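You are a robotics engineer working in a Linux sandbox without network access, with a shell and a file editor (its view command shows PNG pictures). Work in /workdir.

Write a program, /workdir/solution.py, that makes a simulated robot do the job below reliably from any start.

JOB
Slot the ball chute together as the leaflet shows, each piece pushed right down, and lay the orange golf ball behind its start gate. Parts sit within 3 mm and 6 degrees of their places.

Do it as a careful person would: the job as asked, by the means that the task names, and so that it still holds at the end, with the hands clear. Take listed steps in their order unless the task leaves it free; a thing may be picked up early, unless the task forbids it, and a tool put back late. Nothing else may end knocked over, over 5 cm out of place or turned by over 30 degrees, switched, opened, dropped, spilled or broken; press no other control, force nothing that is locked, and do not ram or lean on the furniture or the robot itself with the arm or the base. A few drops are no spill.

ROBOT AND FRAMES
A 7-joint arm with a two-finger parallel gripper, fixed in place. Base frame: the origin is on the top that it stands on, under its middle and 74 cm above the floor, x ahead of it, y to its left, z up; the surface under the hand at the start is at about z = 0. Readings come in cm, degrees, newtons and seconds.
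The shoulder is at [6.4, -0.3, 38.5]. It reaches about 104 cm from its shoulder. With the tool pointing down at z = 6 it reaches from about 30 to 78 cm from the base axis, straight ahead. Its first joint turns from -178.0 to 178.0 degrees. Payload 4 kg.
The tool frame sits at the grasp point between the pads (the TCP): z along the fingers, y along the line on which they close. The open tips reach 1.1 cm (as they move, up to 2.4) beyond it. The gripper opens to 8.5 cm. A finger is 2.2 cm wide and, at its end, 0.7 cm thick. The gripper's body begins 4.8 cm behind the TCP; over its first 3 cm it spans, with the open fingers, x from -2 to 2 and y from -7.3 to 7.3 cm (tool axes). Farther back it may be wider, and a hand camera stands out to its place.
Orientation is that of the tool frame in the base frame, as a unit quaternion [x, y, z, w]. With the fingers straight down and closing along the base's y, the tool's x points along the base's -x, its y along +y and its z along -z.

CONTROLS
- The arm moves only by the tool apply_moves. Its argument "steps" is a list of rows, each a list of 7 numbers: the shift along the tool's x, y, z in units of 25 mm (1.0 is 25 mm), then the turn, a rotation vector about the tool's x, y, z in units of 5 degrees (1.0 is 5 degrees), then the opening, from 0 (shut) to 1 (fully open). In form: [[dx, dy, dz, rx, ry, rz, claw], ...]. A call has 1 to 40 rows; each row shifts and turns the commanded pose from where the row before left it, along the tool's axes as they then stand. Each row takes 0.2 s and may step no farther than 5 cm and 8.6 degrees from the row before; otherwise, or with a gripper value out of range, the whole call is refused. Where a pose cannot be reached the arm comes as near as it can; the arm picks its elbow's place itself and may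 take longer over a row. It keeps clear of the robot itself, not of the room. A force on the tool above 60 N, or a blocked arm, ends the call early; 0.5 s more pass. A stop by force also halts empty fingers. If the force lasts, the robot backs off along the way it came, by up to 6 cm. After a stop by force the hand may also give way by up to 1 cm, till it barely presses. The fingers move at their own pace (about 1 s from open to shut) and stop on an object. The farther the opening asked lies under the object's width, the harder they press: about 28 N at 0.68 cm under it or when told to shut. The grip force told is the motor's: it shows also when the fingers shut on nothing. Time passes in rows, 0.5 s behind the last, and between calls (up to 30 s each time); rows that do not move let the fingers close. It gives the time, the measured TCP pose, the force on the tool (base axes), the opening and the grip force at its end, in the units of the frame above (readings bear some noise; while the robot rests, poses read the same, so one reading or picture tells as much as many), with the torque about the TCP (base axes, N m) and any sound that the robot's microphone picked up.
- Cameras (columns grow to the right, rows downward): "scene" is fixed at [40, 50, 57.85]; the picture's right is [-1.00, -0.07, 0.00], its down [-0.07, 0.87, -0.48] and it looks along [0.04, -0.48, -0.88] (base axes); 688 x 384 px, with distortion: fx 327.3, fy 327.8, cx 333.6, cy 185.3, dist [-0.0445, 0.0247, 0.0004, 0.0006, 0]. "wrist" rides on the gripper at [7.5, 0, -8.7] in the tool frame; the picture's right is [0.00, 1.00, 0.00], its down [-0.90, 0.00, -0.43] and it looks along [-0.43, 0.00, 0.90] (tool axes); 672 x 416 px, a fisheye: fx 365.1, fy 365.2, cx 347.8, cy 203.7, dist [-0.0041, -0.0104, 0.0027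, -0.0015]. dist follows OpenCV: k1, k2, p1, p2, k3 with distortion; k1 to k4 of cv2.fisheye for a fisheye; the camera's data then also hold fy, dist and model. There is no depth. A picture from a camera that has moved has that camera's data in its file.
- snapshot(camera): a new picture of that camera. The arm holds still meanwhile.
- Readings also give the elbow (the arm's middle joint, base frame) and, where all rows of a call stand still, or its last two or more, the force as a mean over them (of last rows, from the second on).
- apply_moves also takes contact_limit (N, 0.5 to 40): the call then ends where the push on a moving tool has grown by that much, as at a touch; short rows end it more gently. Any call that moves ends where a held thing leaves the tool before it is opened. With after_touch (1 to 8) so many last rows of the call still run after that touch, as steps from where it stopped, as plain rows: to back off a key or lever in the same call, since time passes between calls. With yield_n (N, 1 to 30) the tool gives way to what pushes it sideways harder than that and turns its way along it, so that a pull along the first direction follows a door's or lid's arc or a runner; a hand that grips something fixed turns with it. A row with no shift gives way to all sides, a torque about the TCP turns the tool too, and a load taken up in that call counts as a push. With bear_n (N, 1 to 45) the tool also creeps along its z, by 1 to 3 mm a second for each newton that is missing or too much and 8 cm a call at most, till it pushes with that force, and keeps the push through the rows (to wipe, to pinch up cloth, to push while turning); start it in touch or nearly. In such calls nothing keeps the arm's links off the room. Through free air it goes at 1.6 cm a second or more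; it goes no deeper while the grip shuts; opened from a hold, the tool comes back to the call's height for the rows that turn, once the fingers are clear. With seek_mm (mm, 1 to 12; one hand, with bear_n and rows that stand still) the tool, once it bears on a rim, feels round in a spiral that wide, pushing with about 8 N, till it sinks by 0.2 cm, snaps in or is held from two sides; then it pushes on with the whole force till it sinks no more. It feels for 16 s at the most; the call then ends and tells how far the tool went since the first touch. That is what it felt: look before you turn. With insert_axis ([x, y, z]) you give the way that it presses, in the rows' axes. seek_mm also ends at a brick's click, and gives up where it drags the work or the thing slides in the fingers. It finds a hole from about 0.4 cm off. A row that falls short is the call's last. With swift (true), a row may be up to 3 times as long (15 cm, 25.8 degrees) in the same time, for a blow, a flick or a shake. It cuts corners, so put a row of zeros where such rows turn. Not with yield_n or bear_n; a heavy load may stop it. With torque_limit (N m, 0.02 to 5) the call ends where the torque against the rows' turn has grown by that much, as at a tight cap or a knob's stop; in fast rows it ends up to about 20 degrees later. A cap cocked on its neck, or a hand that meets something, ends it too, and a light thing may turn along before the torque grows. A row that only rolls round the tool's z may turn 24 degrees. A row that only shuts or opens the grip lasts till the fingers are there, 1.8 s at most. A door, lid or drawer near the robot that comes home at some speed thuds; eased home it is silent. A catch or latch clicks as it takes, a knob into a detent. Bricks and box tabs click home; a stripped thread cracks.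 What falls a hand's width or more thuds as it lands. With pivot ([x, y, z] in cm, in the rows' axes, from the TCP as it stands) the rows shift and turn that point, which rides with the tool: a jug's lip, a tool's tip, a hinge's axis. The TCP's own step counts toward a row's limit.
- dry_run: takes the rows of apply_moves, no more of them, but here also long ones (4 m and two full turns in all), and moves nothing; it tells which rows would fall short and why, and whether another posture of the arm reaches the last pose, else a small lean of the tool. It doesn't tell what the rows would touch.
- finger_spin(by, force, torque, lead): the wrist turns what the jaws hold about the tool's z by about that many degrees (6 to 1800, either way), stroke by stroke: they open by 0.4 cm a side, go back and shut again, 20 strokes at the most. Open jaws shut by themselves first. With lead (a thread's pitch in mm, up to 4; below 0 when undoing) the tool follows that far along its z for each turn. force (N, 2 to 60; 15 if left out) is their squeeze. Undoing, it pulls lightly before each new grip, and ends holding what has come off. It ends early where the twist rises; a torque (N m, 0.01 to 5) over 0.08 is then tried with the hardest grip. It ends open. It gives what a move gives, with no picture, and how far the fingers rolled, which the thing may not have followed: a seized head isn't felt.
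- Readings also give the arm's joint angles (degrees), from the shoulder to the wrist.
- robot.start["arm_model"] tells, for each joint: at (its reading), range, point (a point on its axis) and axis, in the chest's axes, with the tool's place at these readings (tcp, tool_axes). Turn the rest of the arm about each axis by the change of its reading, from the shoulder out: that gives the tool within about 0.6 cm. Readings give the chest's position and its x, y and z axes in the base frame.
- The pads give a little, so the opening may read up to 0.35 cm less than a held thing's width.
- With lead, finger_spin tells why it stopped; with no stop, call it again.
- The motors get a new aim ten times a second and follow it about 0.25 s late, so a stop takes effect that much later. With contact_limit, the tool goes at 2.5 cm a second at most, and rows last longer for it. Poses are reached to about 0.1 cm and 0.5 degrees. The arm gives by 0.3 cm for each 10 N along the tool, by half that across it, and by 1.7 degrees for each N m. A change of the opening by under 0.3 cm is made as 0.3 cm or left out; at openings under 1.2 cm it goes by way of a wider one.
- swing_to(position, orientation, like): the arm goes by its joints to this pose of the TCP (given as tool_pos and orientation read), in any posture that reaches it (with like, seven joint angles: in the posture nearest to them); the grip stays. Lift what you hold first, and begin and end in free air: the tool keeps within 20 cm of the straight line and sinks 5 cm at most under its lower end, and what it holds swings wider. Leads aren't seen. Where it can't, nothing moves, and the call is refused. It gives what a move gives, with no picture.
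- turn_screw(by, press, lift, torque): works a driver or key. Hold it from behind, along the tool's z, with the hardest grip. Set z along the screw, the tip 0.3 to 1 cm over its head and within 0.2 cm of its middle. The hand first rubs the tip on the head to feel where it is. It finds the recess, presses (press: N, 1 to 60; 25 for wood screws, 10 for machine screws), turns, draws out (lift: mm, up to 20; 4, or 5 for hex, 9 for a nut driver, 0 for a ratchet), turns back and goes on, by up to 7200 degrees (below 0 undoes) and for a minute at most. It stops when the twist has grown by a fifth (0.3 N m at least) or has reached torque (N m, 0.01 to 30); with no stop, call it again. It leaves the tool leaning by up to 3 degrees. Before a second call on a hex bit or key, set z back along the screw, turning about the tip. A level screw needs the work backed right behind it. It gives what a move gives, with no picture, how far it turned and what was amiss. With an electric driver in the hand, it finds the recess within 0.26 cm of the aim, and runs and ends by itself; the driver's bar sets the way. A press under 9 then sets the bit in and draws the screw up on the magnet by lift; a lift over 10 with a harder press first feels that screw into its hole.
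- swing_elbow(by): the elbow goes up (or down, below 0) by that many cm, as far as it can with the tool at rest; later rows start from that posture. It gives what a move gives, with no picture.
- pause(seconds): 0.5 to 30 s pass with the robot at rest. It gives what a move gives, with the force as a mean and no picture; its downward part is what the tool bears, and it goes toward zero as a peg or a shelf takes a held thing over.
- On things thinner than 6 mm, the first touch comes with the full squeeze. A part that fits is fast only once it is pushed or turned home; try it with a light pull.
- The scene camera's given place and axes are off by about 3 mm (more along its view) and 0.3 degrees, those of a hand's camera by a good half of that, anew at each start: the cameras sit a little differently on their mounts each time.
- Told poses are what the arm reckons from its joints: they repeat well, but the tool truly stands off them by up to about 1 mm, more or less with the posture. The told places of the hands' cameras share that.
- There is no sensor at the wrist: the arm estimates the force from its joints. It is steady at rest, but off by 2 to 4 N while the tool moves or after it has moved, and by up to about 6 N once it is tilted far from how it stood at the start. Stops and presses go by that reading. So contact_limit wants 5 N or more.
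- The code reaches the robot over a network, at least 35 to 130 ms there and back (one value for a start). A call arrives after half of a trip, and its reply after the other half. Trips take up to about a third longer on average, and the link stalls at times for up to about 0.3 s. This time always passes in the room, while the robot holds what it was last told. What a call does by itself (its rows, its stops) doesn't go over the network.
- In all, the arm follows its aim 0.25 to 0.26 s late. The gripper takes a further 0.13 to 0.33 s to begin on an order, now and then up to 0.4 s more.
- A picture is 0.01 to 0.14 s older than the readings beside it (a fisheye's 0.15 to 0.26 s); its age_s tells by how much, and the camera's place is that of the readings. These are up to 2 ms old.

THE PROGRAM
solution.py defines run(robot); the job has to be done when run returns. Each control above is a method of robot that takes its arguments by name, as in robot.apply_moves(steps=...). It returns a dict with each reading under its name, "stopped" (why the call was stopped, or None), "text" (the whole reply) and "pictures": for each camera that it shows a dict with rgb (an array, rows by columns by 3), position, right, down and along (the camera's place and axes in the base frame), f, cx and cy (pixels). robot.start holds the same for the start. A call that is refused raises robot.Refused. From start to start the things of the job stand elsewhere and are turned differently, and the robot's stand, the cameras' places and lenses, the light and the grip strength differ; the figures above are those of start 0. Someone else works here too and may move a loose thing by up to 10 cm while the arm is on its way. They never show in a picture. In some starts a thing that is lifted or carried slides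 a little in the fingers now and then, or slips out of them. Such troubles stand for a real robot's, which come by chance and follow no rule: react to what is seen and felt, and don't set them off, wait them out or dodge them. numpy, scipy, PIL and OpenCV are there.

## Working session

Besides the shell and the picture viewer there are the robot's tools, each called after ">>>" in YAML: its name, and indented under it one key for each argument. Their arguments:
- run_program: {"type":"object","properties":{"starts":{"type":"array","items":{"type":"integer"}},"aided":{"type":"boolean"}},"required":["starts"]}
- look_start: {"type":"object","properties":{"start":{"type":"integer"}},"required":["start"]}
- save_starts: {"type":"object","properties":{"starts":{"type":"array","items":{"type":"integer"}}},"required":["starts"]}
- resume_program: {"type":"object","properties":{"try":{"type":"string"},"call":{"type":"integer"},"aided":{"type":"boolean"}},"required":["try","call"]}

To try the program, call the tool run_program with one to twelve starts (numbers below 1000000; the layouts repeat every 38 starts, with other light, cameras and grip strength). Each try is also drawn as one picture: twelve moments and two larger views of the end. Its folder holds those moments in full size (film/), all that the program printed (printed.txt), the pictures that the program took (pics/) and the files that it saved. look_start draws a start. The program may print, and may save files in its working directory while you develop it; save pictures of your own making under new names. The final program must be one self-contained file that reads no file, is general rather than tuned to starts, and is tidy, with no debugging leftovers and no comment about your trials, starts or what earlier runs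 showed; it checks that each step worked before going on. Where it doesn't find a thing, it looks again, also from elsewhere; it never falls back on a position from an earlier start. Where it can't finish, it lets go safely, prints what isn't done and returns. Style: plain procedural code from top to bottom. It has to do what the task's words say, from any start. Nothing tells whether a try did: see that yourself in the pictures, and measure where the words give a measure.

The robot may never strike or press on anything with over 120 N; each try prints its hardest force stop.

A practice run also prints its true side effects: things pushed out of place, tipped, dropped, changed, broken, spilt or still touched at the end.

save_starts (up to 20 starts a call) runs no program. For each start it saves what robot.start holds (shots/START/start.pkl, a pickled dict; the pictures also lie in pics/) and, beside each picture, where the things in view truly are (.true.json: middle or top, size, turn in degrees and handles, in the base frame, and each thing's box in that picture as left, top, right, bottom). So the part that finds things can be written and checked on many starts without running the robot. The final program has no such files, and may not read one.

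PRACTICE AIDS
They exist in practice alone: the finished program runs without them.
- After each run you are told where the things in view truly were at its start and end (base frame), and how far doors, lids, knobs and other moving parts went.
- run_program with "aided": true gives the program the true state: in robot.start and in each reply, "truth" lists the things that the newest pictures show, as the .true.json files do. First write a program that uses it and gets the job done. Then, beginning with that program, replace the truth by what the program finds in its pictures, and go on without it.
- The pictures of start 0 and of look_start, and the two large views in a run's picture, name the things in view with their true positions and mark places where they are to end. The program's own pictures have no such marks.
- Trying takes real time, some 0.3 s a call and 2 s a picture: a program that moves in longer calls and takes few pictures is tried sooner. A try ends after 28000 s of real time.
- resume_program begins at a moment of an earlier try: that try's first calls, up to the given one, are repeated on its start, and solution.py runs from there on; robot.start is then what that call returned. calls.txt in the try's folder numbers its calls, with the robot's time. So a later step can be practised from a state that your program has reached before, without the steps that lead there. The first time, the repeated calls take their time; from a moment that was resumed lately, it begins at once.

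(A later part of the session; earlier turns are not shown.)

View /tmp/m1.png

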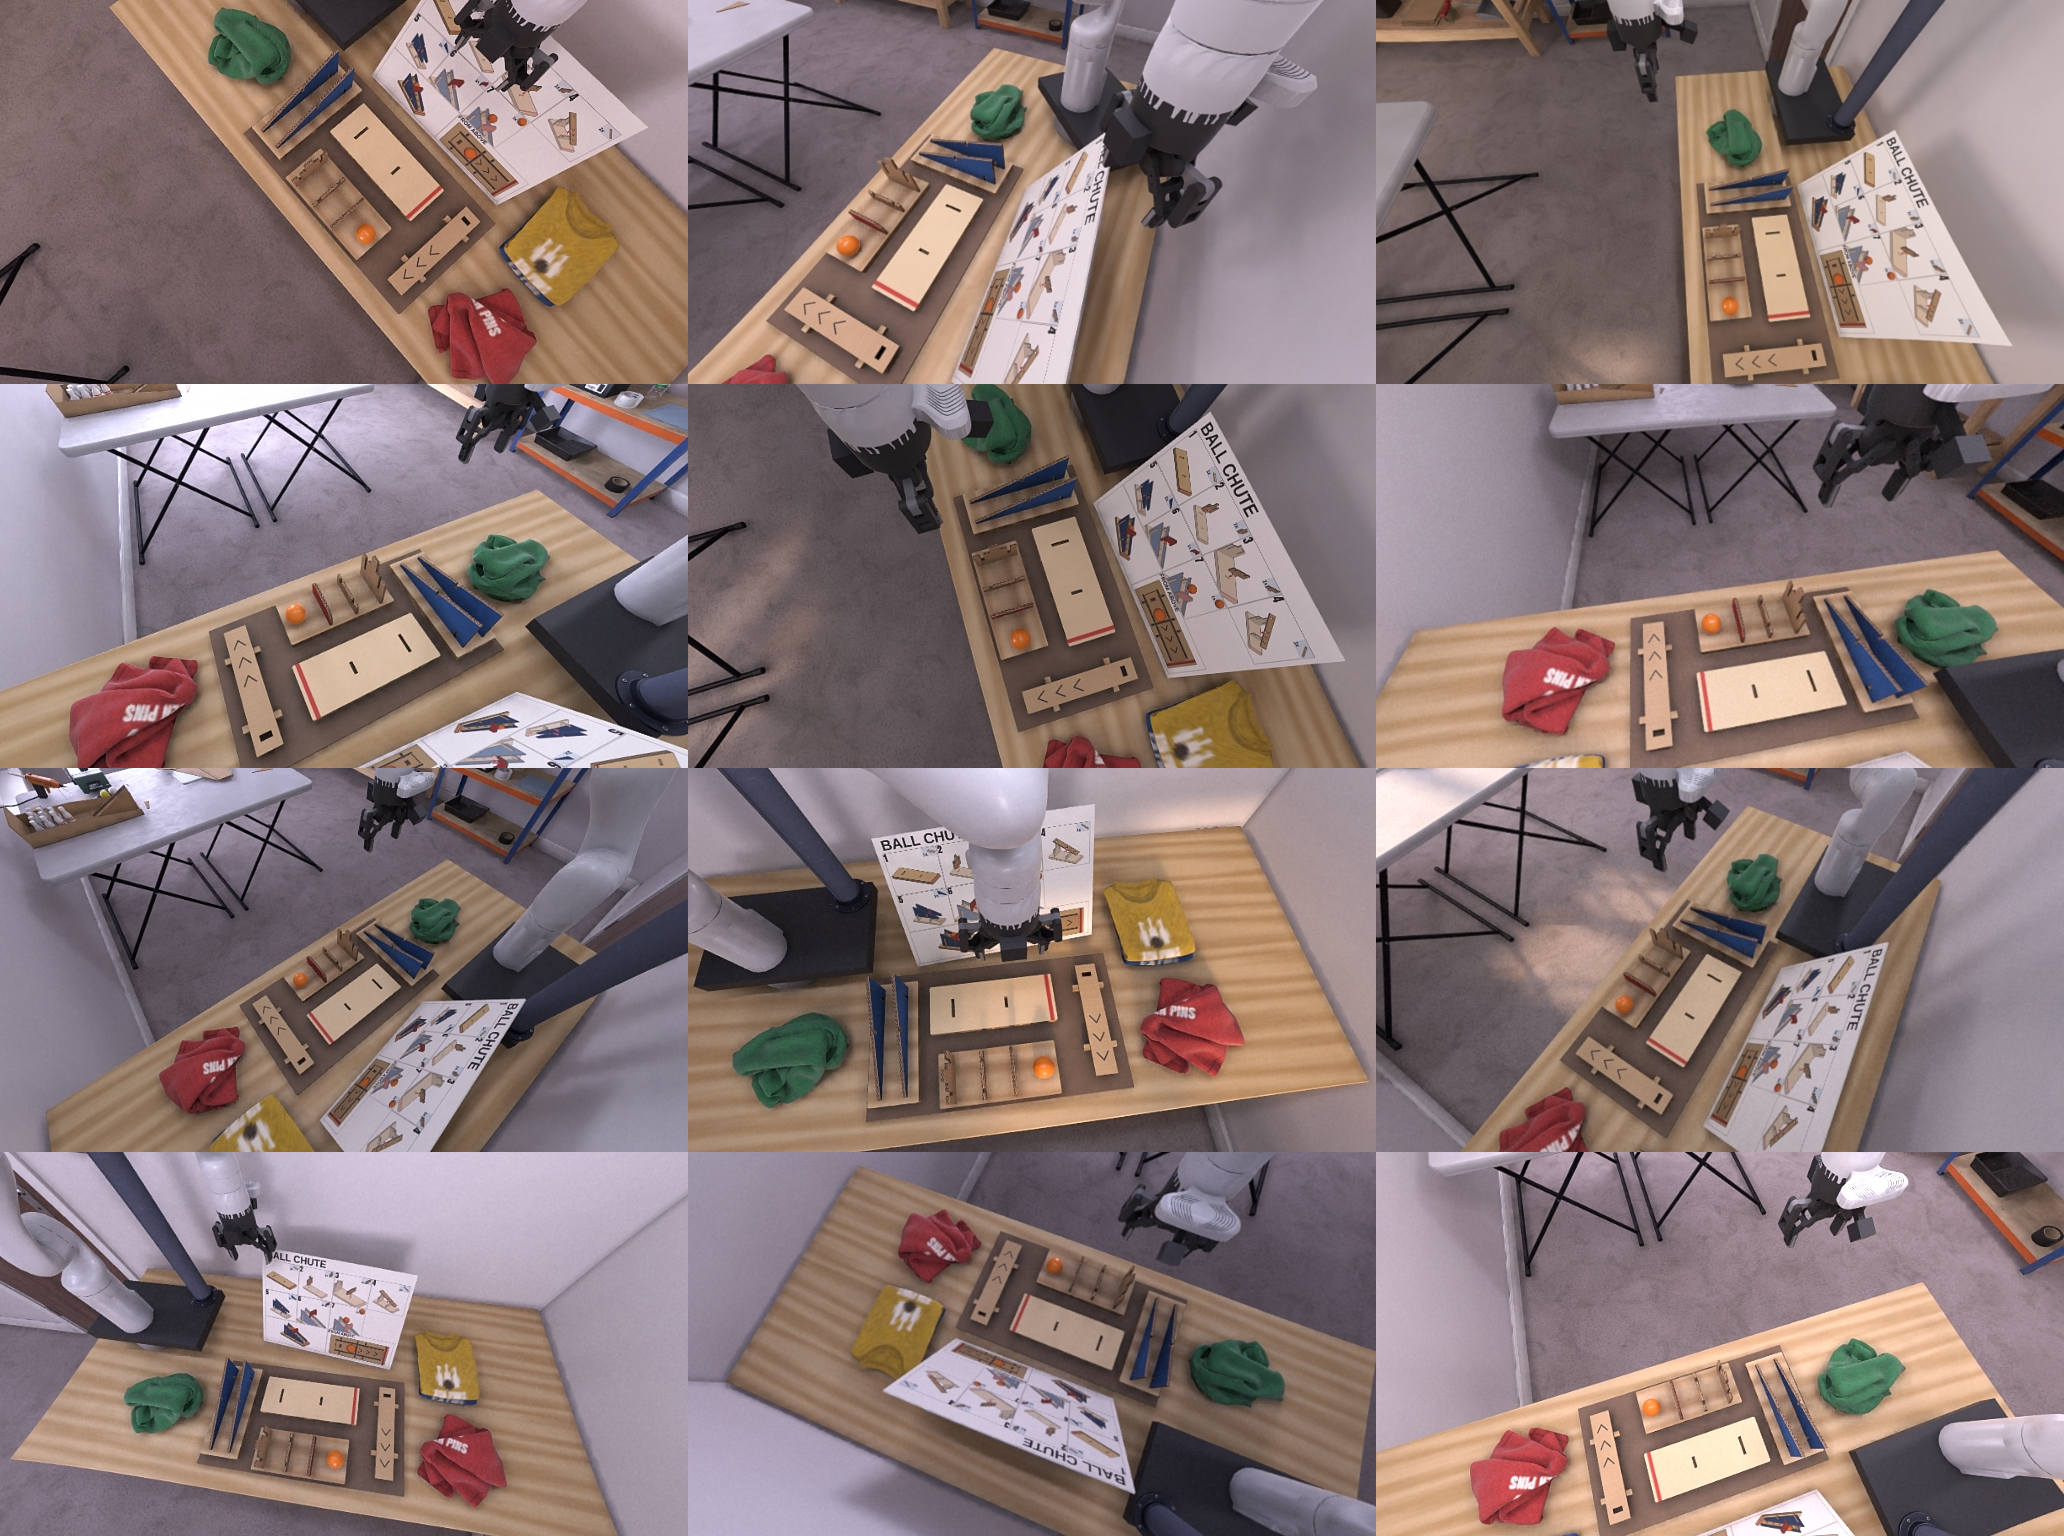

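```bash
cd /workdir; cat > t1.py <<'E'
import json,pickle,numpy as np
names=set()
for s in range(38):
    T={}
    for c in ['scene','wrist']:
        for t in json.load(open(f'shots/{s}/pics/000_{c}.true.json'))['things']:
            names.add(t['name'])
            if 'yaw' in t: T[(t['name'],tuple(t['centre']))]=t
    d=pickle.load(open(f'shots/{s}/start.pkl','rb'))
    b=[t for t in T.values() if t['name']=='chute bed']
    if not b: print(s,'nobed',[k for k in T]); continue
    b=b[0]
    a=np.radians(b['yaw']+90);R=np.array([[np.cos(a),np.sin(a)],[-np.sin(a),np.cos(a)]])
    c=np.array(b['centre'][:2])-R.T@[21.5,-5.5]
    print(s,'base',c.round(1),b['yaw']+90,'z',b['foot_top_z'],'rob',(R@-c).round(0),'tool',d['tool_pos'][2],(R@(np.array(d['tool_pos'][:2])-c)).round(0),np.round(d['orientation'],1),d['pictures']['wrist']['f'])
    print('      ',' '.join(t['name'].replace('chute ','')[:5]+str(np.round(R@(np.array(t['centre'][:2])-c),1).tolist()).replace(' ','')+str(int((t['yaw']-b['yaw']-90)%360)) for t in sorted(T.values(),key=lambda t:t['name']) if t is not b))
print(names)
E
python3 t1.py
```

```text
0 base [50.6 21.6] 45.0 z [2.0, 2.6] rob [-51.  21.] tool 32.47 [-3. 29.] [0. 1. 0. 0.] 365.1
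       ball [0.1,24.6]1 base[0.0,0.0]0 side[-23.5,-5.4]270 side[-18.5,-5.5]270 orang[9.0,-14.5]0 short[-3.0,-14.5]90 start[2.9,-14.5]90 tall [-9.1,-14.5]90
1 base [25.5 51. ] 90.0 z [2.0, 2.6] rob [-51.  25.] tool 31.44 [-6. -5.] [0. 1. 0. 0.] 365.1
       ball [2.1,23.6]2 base[0.0,0.0]0 side[-23.5,-5.5]270 side[-18.5,-5.5]270 work [0.0,-5.5]0 orang[9.0,-14.5]0 short[-3.0,-14.5]90 start[3.0,-14.5]90 tall [-9.0,-14.5]90
2 base [25.5 46. ] 90.0 z [2.0, 2.6] rob [-46.  25.] tool 27.31 [-37. -21.] [-0.  1.  0.  0.] 365.1
       side[-23.5,-5.5]270 side[-18.5,-5.5]270 work [0.0,-5.5]0 orang[9.0,-14.5]0 short[-3.0,-14.5]90 start[3.0,-14.5]90 tall [-9.0,-14.5]90
3 base [20.5 46. ] 90.0 z [2.0, 2.6] rob [-46.  20.] tool 35.03 [-14. -13.] [0. 1. 0. 0.] 365.1
       base[0.0,0.0]0 side[-23.5,-5.5]270 side[-18.5,-5.5]270 work [0.0,-5.5]0 orang[9.0,-14.5]0 short[-3.0,-14.5]90 start[3.0,-14.5]90 tall [-9.0,-14.5]90
4 base [50.6 21.6] 45.0 z [2.0, 2.6] rob [-51.  21.] tool 35.62 [-8. 18.] [0. 1. 0. 0.] 365.1
       ball [-3.6,24.6]8 base[0.0,0.0]0 side[-23.5,-5.4]270 side[-18.5,-5.5]270 work [-0.1,-5.4]0 orang[9.0,-14.5]0 short[-3.0,-14.5]90 start[2.9,-14.5]90 tall [-9.1,-14.5]90
5 base [57.6 28.6] 45.0 z [2.0, 2.6] rob [-61.  21.] tool 28.93 [-18.  22.] [ 0.  1. -0. -0.] 365.1
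       ball [4.2,21.7]358 base[0.0,0.0]0 side[-23.5,-5.5]270 side[-18.5,-5.4]270 work [0.0,-5.5]0 orang[9.1,-14.6]0 short[-3.0,-14.6]90 start[3.0,-14.5]90 tall [-9.0,-14.5]90
6 base [50.6 21.6] 45.0 z [2.0, 2.6] rob [-51.  21.] tool 33.96 [ -8. -12.] [0. 1. 0. 0.] 365.1
       ball [-4.7,23.1]354 base[0.0,0.0]0 side[-23.5,-5.4]270 side[-18.5,-5.5]270 work [0.0,-5.5]0 orang[9.0,-14.5]0 short[-3.0,-14.5]90 start[2.9,-14.5]90 tall [-9.1,-14.5]90
7 base [50.6 21.6] 45.0 z [2.0, 2.6] rob [-51.  21.] tool 28.63 [ -9. -13.] [0. 1. 0. 0.] 365.1
       ball [1.6,24.3]357 base[0.0,0.0]0 side[-23.5,-5.4]270 side[-18.5,-5.5]270 work [0.0,-5.5]0 orang[9.0,-14.5]0 short[-3.0,-14.5]90 start[2.9,-14.5]90 tall [-9.1,-14.5]90
8 base [20.5 51. ] 90.0 z [2.0, 2.6] rob [-51.  20.] tool 33.24 [-6. 14.] [0. 1. 0. 0.] 365.1
       ball [-4.7,23.2]358 base[0.0,0.0]0 side[-23.5,-5.5]270 side[-18.5,-5.5]270 work [0.0,-5.5]0 orang[9.0,-14.5]0 short[-3.0,-14.5]90 start[3.0,-14.5]90 tall [-9.0,-14.5]90
9 base [25.5 51. ] 90.0 z [2.0, 2.6] rob [-51.  25.] tool 27.52 [-5. 10.] [0. 1. 0. 0.] 365.1
       ball [-2.5,22.4]357 base[0.0,0.0]0 side[-23.5,-5.5]270 side[-18.5,-5.5]270 work [0.0,-5.5]0 orang[9.0,-14.5]0 short[-3.0,-14.5]90 start[3.0,-14.5]90 tall [-9.0,-14.5]90
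10 base [25.5 41. ] 90.0 z [2.0, 2.6] rob [-41.  25.] tool 33.0 [ 9. 16.] [0. 1. 0. 0.] 365.1
       ball [2.7,25.3]6 base[0.0,0.0]0 side[-23.5,-5.5]270 side[-18.5,-5.5]270 work [0.0,-5.5]0 folde[39.0,16.6]1 folde[39.8,16.6]359 orang[9.0,-14.5]0 short[-3.0,-14.5]90 start[3.0,-14.5]90 tall [-9.0,-14.5]90
11 base [25.5 51. ] 90.0 z [2.0, 2.6] rob [-51.  25.] tool 34.48 [-23. -16.] [-0.  1.  0. -0.] 365.1
       base[0.0,0.0]0 side[-23.5,-5.5]270 side[-18.5,-5.5]270 work [0.0,-5.5]0 orang[9.0,-14.5]0 short[-3.0,-14.5]90 start[3.0,-14.5]90 tall [-9.0,-14.5]90
12 base [20.5 46. ] 90.0 z [2.0, 2.6] rob [-46.  20.] tool 26.59 [-0. 16.] [0. 1. 0. 0.] 365.1
       ball [3.0,21.8]1 base[0.0,0.0]0 side[-23.5,-5.5]270 side[-18.5,-5.5]270 work [0.0,-5.5]0 orang[9.0,-14.5]0 short[-3.0,-14.5]90 start[3.0,-14.5]90 tall [-9.0,-14.5]90
13 base [50.6 21.6] 45.0 z [2.0, 2.6] rob [-51.  21.] tool 30.15 [-9. 32.] [0. 1. 0. 0.] 365.1
       ball [-2.0,24.5]6 base[0.0,0.0]0 side[-23.5,-5.4]270 side[-18.5,-5.5]270 orang[9.0,-14.5]0 short[-3.0,-14.5]90 start[2.9,-14.5]90 tall [-9.1,-14.5]90
14 base [20.5 56. ] 90.0 z [2.0, 2.6] rob [-56.  20.] tool 35.54 [-34. -27.] [0. 1. 0. 0.] 365.1
       side[-23.5,-5.5]270 side[-18.5,-5.5]270 orang[9.0,-14.5]0 short[-3.0,-14.5]90 start[3.0,-14.5]90 tall [-9.0,-14.5]90
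15 base [20.5 51. ] 90.0 z [2.0, 2.6] rob [-51.  20.] tool 26.12 [-35. -20.] [0. 1. 0. 0.] 365.1
       side[-23.5,-5.5]270 side[-18.5,-5.5]270 work [0.0,-5.5]0 orang[9.0,-14.5]0 short[-3.0,-14.5]90 start[3.0,-14.5]90 tall [-9.0,-14.5]90
16 base [25.5 41. ] 90.0 z [2.0, 2.6] rob [-41.  25.] tool 35.5 [-12. -21.] [-0.  1.  0.  0.] 365.1
       base[0.0,0.0]0 side[-23.5,-5.5]270 side[-18.5,-5.5]270 work [0.0,-5.5]0 orang[9.0,-14.5]0 short[-3.0,-14.5]90 start[3.0,-14.5]90 tall [-9.0,-14.5]90
17 base [15.5 51. ] 90.0 z [2.0, 2.6] rob [-51.  15.] tool 35.35 [-11. -15.] [0. 1. 0. 0.] 365.1
       base[0.0,0.0]0 side[-23.5,-5.5]270 side[-18.5,-5.5]270 work [0.0,-5.5]0 orang[9.0,-14.5]0 short[-3.0,-14.5]90 start[3.0,-14.5]90 tall [-9.0,-14.5]90
18 base [25.5 41. ] 90.0 z [2.0, 2.6] rob [-41.  25.] tool 34.48 [-22. -19.] [-0.  1.  0.  0.] 365.1
       base[0.0,0.0]0 side[-23.5,-5.5]270 side[-18.5,-5.5]270 work [0.0,-5.5]0 orang[9.0,-14.5]0 short[-3.0,-14.5]90 start[3.0,-14.5]90 tall [-9.0,-14.5]90
19 base [20.5 46. ] 90.0 z [2.0, 2.6] rob [-46.  20.] tool 25.38 [5. 2.] [-0.  1.  0.  0.] 365.1
       ball [3.5,22.6]5 base[0.0,0.0]0 side[-23.5,-5.5]270 side[-18.5,-5.5]270 work [0.0,-5.5]0 folde[39.0,16.6]1 folde[39.8,16.6]359 orang[9.0,-14.5]0 short[-3.0,-14.5]90 start[3.0,-14.5]90 tall [-9.0,-14.5]90
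20 base [20.5 46. ] 90.0 z [2.0, 2.6] rob [-46.  20.] tool 35.21 [-14. -12.] [0. 1. 0. 0.] 365.1
       base[0.0,0.0]0 side[-23.5,-5.5]270 side[-18.5,-5.5]270 work [0.0,-5.5]0 orang[9.0,-14.5]0 short[-3.0,-14.5]90 start[3.0,-14.5]90 tall [-9.0,-14.5]90
21 base [20.5 56. ] 90.0 z [2.0, 2.6] rob [-56.  20.] tool 26.71 [-19.  29.] [ 0.  1.  0. -0.] 365.1
       ball [2.6,25.1]354 base[0.0,0.0]0 side[-23.5,-5.5]270 side[-18.5,-5.5]270 orang[9.0,-14.5]0 short[-3.0,-14.5]90 start[3.0,-14.5]90 tall [-9.0,-14.5]90
22 base [25.5 46. ] 90.0 z [2.0, 2.6] rob [-46.  25.] tool 29.62 [ -7. -12.] [-0.  1.  0.  0.] 365.1
       ball [4.4,21.3]1 base[0.0,0.0]0 side[-23.5,-5.5]270 side[-18.5,-5.5]270 work [0.0,-5.5]0 orang[9.0,-14.5]0 short[-3.0,-14.5]90 start[3.0,-14.5]90 tall [-9.0,-14.5]90
23 base [20.5 51. ] 90.0 z [2.0, 2.6] rob [-51.  20.] tool 31.48 [-30. -30.] [0. 1. 0. 0.] 365.1
       side[-23.5,-5.5]270 side[-18.5,-5.5]270 orang[9.0,-14.5]0 short[-3.0,-14.5]90 start[3.0,-14.5]90 tall [-9.0,-14.5]90
24 base [50.6 28.6] 45.0 z [2.0, 2.6] rob [-56.  16.] tool 34.84 [-3.  2.] [0. 1. 0. 0.] 365.1
       ball [-2.9,23.3]7 base[0.0,0.0]0 side[-23.5,-5.4]270 side[-18.5,-5.4]270 work [0.0,-5.5]0 orang[9.0,-14.5]0 short[-3.0,-14.4]90 start[3.0,-14.4]90 tall [-9.0,-14.4]90
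25 base [57.6 28.7] 45.0 z [2.0, 2.6] rob [-61.  20.] tool 31.19 [-42. -30.] [0. 1. 0. 0.] 365.1
       side[-23.5,-5.6]270 side[-18.5,-5.5]270 orang[8.9,-14.6]0 short[-3.0,-14.6]90 start[3.0,-14.6]90 tall [-9.0,-14.6]90
26 base [57.6 28.6] 45.0 z [2.0, 2.6] rob [-61.  21.] tool 34.54 [-9.  5.] [0. 1. 0. 0.] 365.1
       ball [3.5,23.6]358 base[0.0,0.0]0 side[-23.5,-5.5]270 side[-18.5,-5.4]270 work [0.0,-5.5]0 orang[9.1,-14.6]0 short[-3.0,-14.6]90 start[3.0,-14.5]90 tall [-9.0,-14.5]90
27 base [15.5 51. ] 90.0 z [2.0, 2.6] rob [-51.  15.] tool 33.48 [-5. 21.] [0. 1. 0. 0.] 365.1
       ball [-2.2,23.2]354 base[0.0,0.0]0 side[-23.5,-5.5]270 side[-18.5,-5.5]270 work [0.0,-5.5]0 orang[9.0,-14.5]0 short[-3.0,-14.5]90 start[3.0,-14.5]90 tall [-9.0,-14.5]90
28 base [50.6 28.6] 45.0 z [2.0, 2.6] rob [-56.  16.] tool 35.58 [-14.  32.] [0. 1. 0. 0.] 365.1
       ball [-2.8,23.0]4 side[-23.5,-5.4]270 side[-18.5,-5.4]270 orang[9.0,-14.5]0 short[-3.0,-14.4]90 start[3.0,-14.4]90 tall [-9.0,-14.4]90
29 base [25.5 41. ] 90.0 z [2.0, 2.6] rob [-41.  25.] tool 24.69 [-32. -28.] [0. 1. 0. 0.] 365.1
       side[-23.5,-5.5]270 side[-18.5,-5.5]270 work [0.0,-5.5]0 orang[9.0,-14.5]0 short[-3.0,-14.5]90 start[3.0,-14.5]90 tall [-9.0,-14.5]90
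30 base [50.6 21.6] 45.0 z [2.0, 2.6] rob [-51.  21.] tool 26.32 [-16. -21.] [-0.  1. -0.  0.] 365.1
       base[0.0,0.0]0 side[-23.5,-5.4]270 side[-18.5,-5.5]270 work [0.0,-5.5]0 orang[9.0,-14.5]0 short[-3.0,-14.5]90 start[2.9,-14.5]90 tall [-9.1,-14.5]90
31 base [20.5 46. ] 90.0 z [2.0, 2.6] rob [-46.  20.] tool 27.8 [ 4. -4.] [0. 1. 0. 0.] 365.1
       ball [0.5,23.4]6 base[0.0,0.0]0 side[-23.5,-5.5]270 side[-18.5,-5.5]270 work [0.0,-5.5]0 orang[9.0,-14.5]0 short[-3.0,-14.5]90 start[3.0,-14.5]90 tall [-9.0,-14.5]90
32 base [25.5 51. ] 90.0 z [2.0, 2.6] rob [-51.  25.] tool 28.15 [-29. -16.] [0. 1. 0. 0.] 365.1
       base[0.0,0.0]0 side[-23.5,-5.5]270 side[-18.5,-5.5]270 work [0.0,-5.5]0 orang[9.0,-14.5]0 short[-3.0,-14.5]90 start[3.0,-14.5]90 tall [-9.0,-14.5]90
33 base [20.5 46. ] 90.0 z [2.0, 2.6] rob [-46.  20.] tool 31.28 [-31. -31.] [0. 1. 0. 0.] 365.1
       side[-23.5,-5.5]270 side[-18.5,-5.5]270 orang[9.0,-14.5]0 short[-3.0,-14.5]90 start[3.0,-14.5]90 tall [-9.0,-14.5]90
34 base [50.6 21.6] 45.0 z [2.0, 2.6] rob [-51.  21.] tool 31.22 [ 1. 36.] [0. 1. 0. 0.] 365.1
       ball [-4.0,23.5]7 side[-23.5,-5.4]270 side[-18.5,-5.5]270 orang[9.0,-14.5]0 short[-3.0,-14.5]90 start[2.9,-14.5]90 tall [-9.1,-14.5]90
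35 base [57.6 28.6] 45.0 z [2.0, 2.6] rob [-61.  21.] tool 34.29 [-7. 16.] [0. 1. 0. 0.] 365.1
       ball [3.8,22.2]358 base[0.0,0.0]0 side[-23.5,-5.5]270 side[-18.5,-5.4]270 work [0.0,-5.5]0 orang[9.1,-14.6]0 short[-3.0,-14.6]90 start[3.0,-14.5]90 tall [-9.0,-14.5]90
36 base [57.6 28.6] 45.0 z [2.0, 2.6] rob [-61.  21.] tool 25.6 [-18.  10.] [ 0.  1.  0. -0.] 365.1
       ball [3.3,22.4]5 base[0.0,0.0]0 side[-23.5,-5.5]270 side[-18.5,-5.4]270 work [0.0,-5.5]0 orang[9.1,-14.6]0 short[-3.0,-14.6]90 start[3.0,-14.5]90 tall [-9.0,-14.5]90
37 base [20.5 56. ] 90.0 z [2.0, 2.6] rob [-56.  20.] tool 31.86 [-12.  33.] [0. 1. 0. 0.] 365.1
       ball [-0.7,21.1]359 side[-23.5,-5.5]270 side[-18.5,-5.5]270 orang[9.0,-14.5]0 short[-3.0,-14.5]90 start[3.0,-14.5]90 tall [-9.0,-14.5]90
{'short brace', 'chute bed', 'chute base', 'red t-shirt', 'orange golf ball', 'chute work board', 'green long-sleeved shirt', 'start gate', 'chute side', 'tall brace', 'folded t-shirt', 'ball chute leaflet'}
```

```bash
cd /workdir; mkdir -p dev; cat > dev/base.py <<'E'
import numpy as np, pickle
from scipy.spatial.transform import Rotation as Rot

def T_(R=None,p=(0,0,0)):
    T=np.eye(4)
    if R is not None: T[:3,:3]=R
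    T[:3,3]=p
    return T
def rot(ax,deg): return Rot.from_euler(ax,deg,degrees=True).as_matrix()
DOWN=np.diag([-1.,1,-1])
S={}
def pose(r): return T_(Rot.from_quat(r['orientation']).as_matrix(),r['tool_pos'])
def rows_to(A,B,claw,step=4.0,turn=8.0):
    rv=Rot.from_matrix(A[:3,:3].T@B[:3,:3]).as_rotvec()
    d=B[:3,3]-A[:3,3]
    n=int(max(1,np.ceil(np.linalg.norm(d)/step),np.ceil(np.degrees(np.linalg.norm(rv))/turn)))
    rows=[];R=A[:3,:3]
    for i in range(n):
        rows.append([*(R.T@d/n/2.5),*(np.degrees(rv)/n/5),claw])
        R=R@Rot.from_rotvec(rv/n).as_matrix()
    return [[float(x) for x in r] for r in rows]
def move(robot,B,claw=None,step=4.0,turn=8.0,**kw):
    if claw is not None: S['claw']=claw
    rows=rows_to(pose(S['r']),B,S['claw'],step,turn)
    for i in range(0,len(rows),40):
        S['r']=robot.apply_moves(steps=rows[i:i+40],**kw)
        if S['r']['stopped']: print('STOP',S['r']['stopped']); break
    E=np.linalg.inv(B)@pose(S['r'])
    print('move err',E[:3,3].round(2),np.degrees(Rot.from_matrix(E[:3,:3]).as_rotvec()).round(2),S['r']['joint angles'],S['r']['contact_force'],S['r']['opening'],list(S['r']['pictures']))
    return S['r']
def kit_true(r):
    b=[t for t in r['truth'] if t['name']=='chute bed'][0]
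    R=rot('z',b['yaw']+90)
    return T_(R,np.array([*b['centre'][:2],0])-R@[21.5,-5.5,0])
def view(at,dist,az,el):
    """tool pose (kit frame) so the camera looks at 'at' heading az, el below horizontal"""
    R=rot('z',az)@rot('y',-(64.5-el))@DOWN
    along=R@[-0.4308,0,0.9025]
    c=np.array(at)-dist*along
    return T_(R,c-R@[7.5,0,-8.7])
E
cat dev/base.py > solution.py; cat >> solution.py <<'E'
def run(robot):
    S['r']=robot.start; S['claw']=1.0
    print(robot.start['truth'])
    K=kit_true(robot.start)
    A=pose(robot.start); A[2,3]=38; move(robot,A)
    move(robot,K@T_(DOWN,[0,-5,35]))
    print(S['r']['text'])
    robot.snapshot(camera='wrist')
    move(robot,K@view([0,22,14],38,90,35)); robot.snapshot(camera='wrist')
    for at in [(-15,24,18),(-5,24,18),(5,24,18),(15,24,18),(15,19,7),(5,19,7),(-5,19,7),(-15,19,7)]:
        move(robot,K@view(at,18,90,35 if at[2]>10 else 45)); r=robot.snapshot(camera='wrist')
    print(r['text'],r.keys())
E
```

```text
(no output)
```

>>> run_program:
  starts: [0]
  aided: true

```text
start 0: the program ran to its end; ended at 14 s after 21 calls; force stops 0; side effects: none; picture: runs/003_start0/film.png
truly, at the start (base frame, cm): tall brace middle [54.4, 4.9, 6.8], turned 135.0 degrees; short brace middle [58.7, 9.2, 3.2], turned 135.0 degrees; chute bed middle [69.7, 32.9, 2.3], turned -45.0 degrees; chute side middle [37.8, 1.1, 6.3], turned -45.0 degrees; chute side middle [41.4, 4.6, 6.3], turned -45.0 degrees; start gate middle [62.9, 13.4, 3.9], turned 135.0 degrees; orange golf ball middle [67.2, 17.7, 4.0], turned 45.0 degrees; ball chute leaflet middle [33.3, 39.0, 13.3], turned 46.0 degrees; chute base middle [50.6, 21.6, 1.5], turned 45.0 degrees
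truly, at the end (base frame, cm): tall brace middle [54.4, 4.9, 6.8], turned 135.0 degrees; short brace middle [58.7, 9.2, 3.2], turned 135.0 degrees; chute bed middle [69.7, 32.9, 2.3], turned -45.0 degrees; chute side middle [37.8, 1.1, 6.3], turned -45.0 degrees; chute side middle [41.4, 4.6, 6.3], turned -45.0 degrees; start gate middle [62.9, 13.4, 3.9], turned 135.0 degrees; orange golf ball middle [67.2, 17.7, 4.0], turned 45.0 degrees; chute base middle [50.6, 21.6, 1.5], turned 45.0 degrees; ball chute leaflet middle [33.3, 39.0, 13.3], turned 46.0 degrees; chute work board middle [54.5, 17.7, 1.3], turned 45.0 degrees
'centre': [41.4, 4.6, 6.3], 'size': [22.5, 0.6, 10.6], 'yaw': -45.0, 'tilt': 0, 'foot_top_z': [1.0, 11.6]}, {'name': 'start gate', 'centre': [62.9, 13.4, 3.9], 'size': [9.2, 0.6, 5.8], 'yaw': 135.0, 'tilt': 0, 'foot_top_z': [1.0, 6.8]}, {'name': 'orange golf ball', 'centre': [67.2, 17.7, 4.0], 'size': [4.3, 4.3, 4.3], 'yaw': 45.0, 'tilt': 0, 'foot_top_z': [1.9, 6.2]}, {'name': 'ball chute leaflet', 'centre': [33.3, 39.0, 13.3], 'size': [42.0, 19.3, 26.5], 'yaw': 46.0, 'tilt': 0, 'foot_top_z': [0.0, 26.5]}, {'name': 'chute base', 'centre': [50.6, 21.6, 1.5], 'size': [27.0, 10.4, 1.8], 'yaw': 45.0, 'tilt': 0, 'foot_top_z': [0.6, 2.4]}]
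move err [ 0.01 -0.02 -0.03] [-0.11 -0.11  0.11] [55.6, 21.7, -7.4, 84.5, 2.9, 73.9, 116.7] [0.5, -0.6, -1.6] 8.53 []
move err [-0.08  0.2   0.04] [ 0.02  0.26 -0.28] [-10.1, 44.3, -63.3, 74.4, 38.9, 83.9, 175.4] [1.2, -1.2, 1.0] 8.53 []
time: 4.4
tool_pos: [54.06, 18.25, 34.96]
orientation: [-0.385, 0.923, -0.001, -0.002]
contact_force: [1.2, -1.2, 1.0]
wrist_torque: [0.22, 0.15, 0.31]
opening: 8.53
gripper_force: 0.1
joint angles: [-10.1, 44.3, -63.3, 74.4, 38.9, 83.9, 175.4]
elbow: [34.39, -6.02, 69.0]
joints allow a turn about the tool's z of: [360.0, -10.0]
chest position: [0.0, 0.01, 38.49]
chest axes: [[1.0, 0.0, 0.0], [0.0, 1.0, 0.0], [0.0, 0.0, 1.0]]
move err [ 2.95  0.04 -4.13] [16.27 16.45 62.02] [-11.1, 80.8, -124.8, 79.6, 80.6, 117.4, 175.5] [-1.0, -1.3, -1.6] 8.53 []
move err [ 13.5  -13.19 -17.32] [14.91 14.3  55.41] [-11.7, 84.4, -128.3, 87.2, 79.3, 117.2, 175.1] [-0.5, -0.3, -0.2] 8.53 []
move err [ 12.74  -3.03 -16.57] [14.32 14.02 53.44] [-10.9, 85.2, -129.0, 88.4, 79.1, 117.5, 175.2] [0.9, -1.4, 0.5] 8.53 []
move err [ 12.46   6.93 -16.18] [14.01 13.75 52.4 ] [-10.8, 85.6, -129.1, 88.9, 78.9, 117.0, 175.6] [0.9, -1.8, -0.2] 8.53 []
move err [ 12.19  16.74 -15.86] [14.26 13.39 51.96] [-10.0, 86.2, -129.9, 89.3, 79.7, 117.4, 175.3] [0.4, -2.5, -0.1] 8.53 []
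move err [  7.57  16.66 -21.8 ] [ 9.48  4.22 52.51] [-9.8, 86.4, -129.7, 89.5, 79.7, 117.3, 175.6] [0.7, -1.7, 0.5] 8.53 []
move err [  7.27   6.59 -21.39] [ 9.89  4.03 51.69] [-9.4, 87.2, -130.5, 90.6, 80.5, 117.4, 175.3] [0.0, -1.3, 1.2] 8.53 []
move err [  6.96  -3.28 -20.81] [ 9.57  4.05 50.75] [-9.2, 87.7, -130.1, 91.4, 80.4, 117.1, 175.4] [1.2, -2.0, 1.2] 8.53 []
move err [  6.53 -12.61 -19.78] [ 9.17  3.69 48.82] [-9.1, 89.3, -130.9, 93.8, 80.3, 117.3, 175.4] [1.7, 0.0, 1.8] 8.53 []
taken dict_keys(['stopped', 'text', 'taken', 'truth', 'pictures'])
```

```bash
cd /workdir; cat >> dev/base.py <<'E'
def wrap(a): return (a+180)%360-180
def hdg(T):
    y=T[:3,1]; return np.degrees(np.arctan2(y[1],y[0]))+90
def azi(T): return np.degrees(np.arctan2(T[1,3],T[0,3]-6))
def go(robot,B,claw=None,**kw):
    A=pose(S['r'])
    q=S['r']['joint angles'][6]
    a0=q+wrap(hdg(A)-azi(A)-q); a1=wrap(hdg(B)-azi(B))
    tot=a1-a0+wrap(azi(B)-azi(A))
    if abs(tot)>120:
        for f in (1/3,2/3):
            move(robot,T_(rot('z',tot*f)@A[:3,:3],A[:3,3]*(1-f)+B[:3,3]*f),claw,**kw)
    return move(robot,B,claw,**kw)
def snap(robot,cam='wrist'):
    S['r']=robot.pause(seconds=0.5)
    return robot.snapshot(camera=cam)
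E
cat dev/base.py > solution.py; cat >> solution.py <<'E'
def run(robot):
    S['r']=robot.start; S['claw']=1.0
    K=kit_true(robot.start)
    A=pose(robot.start); A[2,3]=38; move(robot,A)
    go(robot,K@T_(rot('z',90)@DOWN,[0,-5,35]))
    snap(robot)
    go(robot,K@view([2,22,14],38,90,35)); snap(robot)
    for at in [(-13,24,18),(-3,24,18),(7,24,18),(17,24,18),(17,19,7),(7,19,7),(-3,19,7),(-13,19,7)]:
        go(robot,K@view(at,18,90,35 if at[2]>10 else 50)); r=snap(robot)
E
```

```text
(no output)
```

>>> run_program:
  starts: [1]
  aided: true

```text
start 1: the program ran to its end; ended at 31 s after 33 calls; force stops 0; side effects: none; picture: runs/004_start1/film.png
truly, at the start (base frame, cm): tall brace middle [40.0, 42.0, 6.8], turned -180.0 degrees; short brace middle [40.0, 48.0, 3.2], turned -180.0 degrees; chute bed middle [31.0, 72.5, 2.3], turned 0.0 degrees; chute side middle [31.0, 27.5, 6.3], turned 0.0 degrees; chute side middle [31.0, 32.5, 6.3], turned 0.0 degrees; start gate middle [40.0, 54.0, 3.9], turned -180.0 degrees; orange golf ball middle [40.0, 60.0, 4.0], turned 90.0 degrees; chute work board middle [31.0, 51.0, 1.3], turned 90.0 degrees; chute base middle [25.5, 51.0, 1.5], turned 90.0 degrees; ball chute leaflet middle [1.9, 53.1, 13.3], turned 92.0 degrees
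truly, at the end (base frame, cm): tall brace middle [40.0, 42.0, 6.8], turned -180.0 degrees; short brace middle [40.0, 48.0, 3.2], turned -180.0 degrees; chute bed middle [31.0, 72.5, 2.3], turned 0.0 degrees; chute side middle [31.0, 27.5, 6.3], turned 0.0 degrees; chute side middle [31.0, 32.5, 6.3], turned 0.0 degrees; start gate middle [40.0, 54.0, 3.9], turned -180.0 degrees; orange golf ball middle [40.0, 60.0, 4.0], turned 90.0 degrees; ball chute leaflet middle [1.9, 53.1, 13.3], turned 92.0 degrees; chute base middle [25.5, 51.0, 1.5], turned 90.0 degrees; chute work board middle [31.0, 51.0, 1.3], turned 90.0 degrees; green long-sleeved shirt middle [31.9, 9.9, 2.6], its own corners (two of the hem, then the upper outer ends) [[36.5, 10.5, 0.3], [37.0, 6.1, 0.1], [29.4, 3.8, 1.6], [24.0, 13.5, 0.4]], the middle of its top edge [28.6, 0.1, 0.2], 17% lying open
move err [ 0.01 -0.02 -0.12] [-0.11  0.    0.  ] [59.6, 28.9, -2.3, 72.6, 1.1, 78.3, 118.2] [0.8, -0.2, -0.2] 8.53 []
move err [0.01 0.01 0.06] [0.27 0.04 0.  ] [68.2, 31.9, 11.0, 69.8, -6.0, 79.0, 62.3] [0.3, -0.8, 1.1] 8.53 []
move err [0.04 0.   0.09] [-0.3   0.03  0.25] [76.2, 35.6, 24.5, 67.3, -13.8, 79.9, 6.4] [0.3, -0.4, 1.5] 8.53 []
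move err [-0.03  0.04 -0.1 ] [ 0.23 -0.23 -0.23] [82.8, 40.6, 39.2, 64.2, -24.8, 82.9, -47.6] [1.2, -0.5, 1.5] 8.53 []
move err [ 0.03  0.02 -0.01] [-0.11  0.18  0.03] [68.8, 50.2, 26.7, 54.8, -41.7, 99.2, -46.4] [3.8, -0.3, 1.0] 8.53 []
move err [-0.13  0.04  0.01] [ 0.14 -0.05  0.08] [87.1, 30.1, 25.7, 111.6, -43.9, 64.5, -35.1] [2.2, 0.1, 1.3] 8.53 []
move err [-0.01 -0.03  0.02] [-0.22 -0.05  0.06] [88.2, 39.9, 24.9, 91.9, -45.3, 72.1, -44.2] [0.7, -1.8, 0.1] 8.53 []
move err [-0.05 -0.03  0.02] [-0.03 -0.05 -0.11] [86.7, 50.5, 22.8, 68.6, -45.9, 80.1, -54.7] [0.7, -1.3, 2.0] 8.53 []
move err [0.04 0.04 0.08] [-0.25  0.07 -0.05] [83.2, 66.5, 22.8, 32.0, -48.6, 93.7, -70.4] [1.4, -0.2, 1.5] 8.53 []
move err [ 0.07  0.02 -0.01] [-0.47  0.25 -0.06] [89.4, 69.3, 27.9, 40.7, -40.7, 79.6, -67.6] [1.1, 0.7, 1.0] 8.53 []
move err [-0.07  0.02  0.05] [ 0.08  0.14 -0.24] [94.1, 55.8, 28.1, 74.8, -42.1, 63.9, -53.6] [0.4, -0.1, 0.5] 8.53 []
move err [-0.05 -0.01 -0.01] [0.27 0.14 0.31] [95.2, 46.3, 27.9, 98.0, -44.2, 52.8, -43.1] [0.7, 0.2, -0.9] 8.53 []
move err [ 0.    0.05 -0.08] [-0.01 -0.32 -0.11] [92.8, 38.5, 26.4, 117.1, -46.9, 43.3, -31.6] [0.5, -0.4, 2.1] 8.53 []
```

```bash
cd /workdir; ls runs/004_start1 runs/004_start1/*/; cat > dev/mont.py <<'E'
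import sys
from PIL import Image
out,cols,sc=sys.argv[1],int(sys.argv[2]),float(sys.argv[3]); fs=sys.argv[4:]
ims=[Image.open(f).convert('RGB') for f in fs]
w,h=int(ims[0].width*sc),int(ims[0].height*sc)
M=Image.new('RGB',(w*cols,h*((len(ims)+cols-1)//cols)))
for i,im in enumerate(ims): M.paste(im.resize((w,h),Image.LANCZOS),(w*(i%cols),h*(i//cols)))
M.save(out)
E
python3 dev/mont.py /tmp/a.png 1 2 $(ls runs/004_start1/pics/*wrist.png | sed -n 3p);python3 dev/mont.py /tmp/b.png 2 1.4 $(ls runs/004_start1/pics/*wrist.png | tail -8|head -4);python3 dev/mont.py /tmp/c.png 2 1.4 $(ls runs/004_start1/pics/*wrist.png | tail -4)
```

```text
runs/004_start1:
calls.txt
film
film.png
pics
printed.txt
solution.py

runs/004_start1/film/:
00_0s.png
01_5s.png
02_5s.png
03_11s.png
04_11s.png
05_16s.png
06_16s.png
07_23s.png
08_23s.png
09_29s.png
10_29s.png
11_31s.png

runs/004_start1/pics/:
000_scene.json
000_scene.png
000_wrist.json
000_wrist.png
007_wrist.json
007_wrist.png
011_wrist.json
011_wrist.png
014_wrist.json
014_wrist.png
018_wrist.json
018_wrist.png
021_wrist.json
021_wrist.png
024_wrist.json
024_wrist.png
028_wrist.json
028_wrist.png
031_wrist.json
031_wrist.png
035_wrist.json
035_wrist.png
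038_wrist.json
038_wrist.png
```

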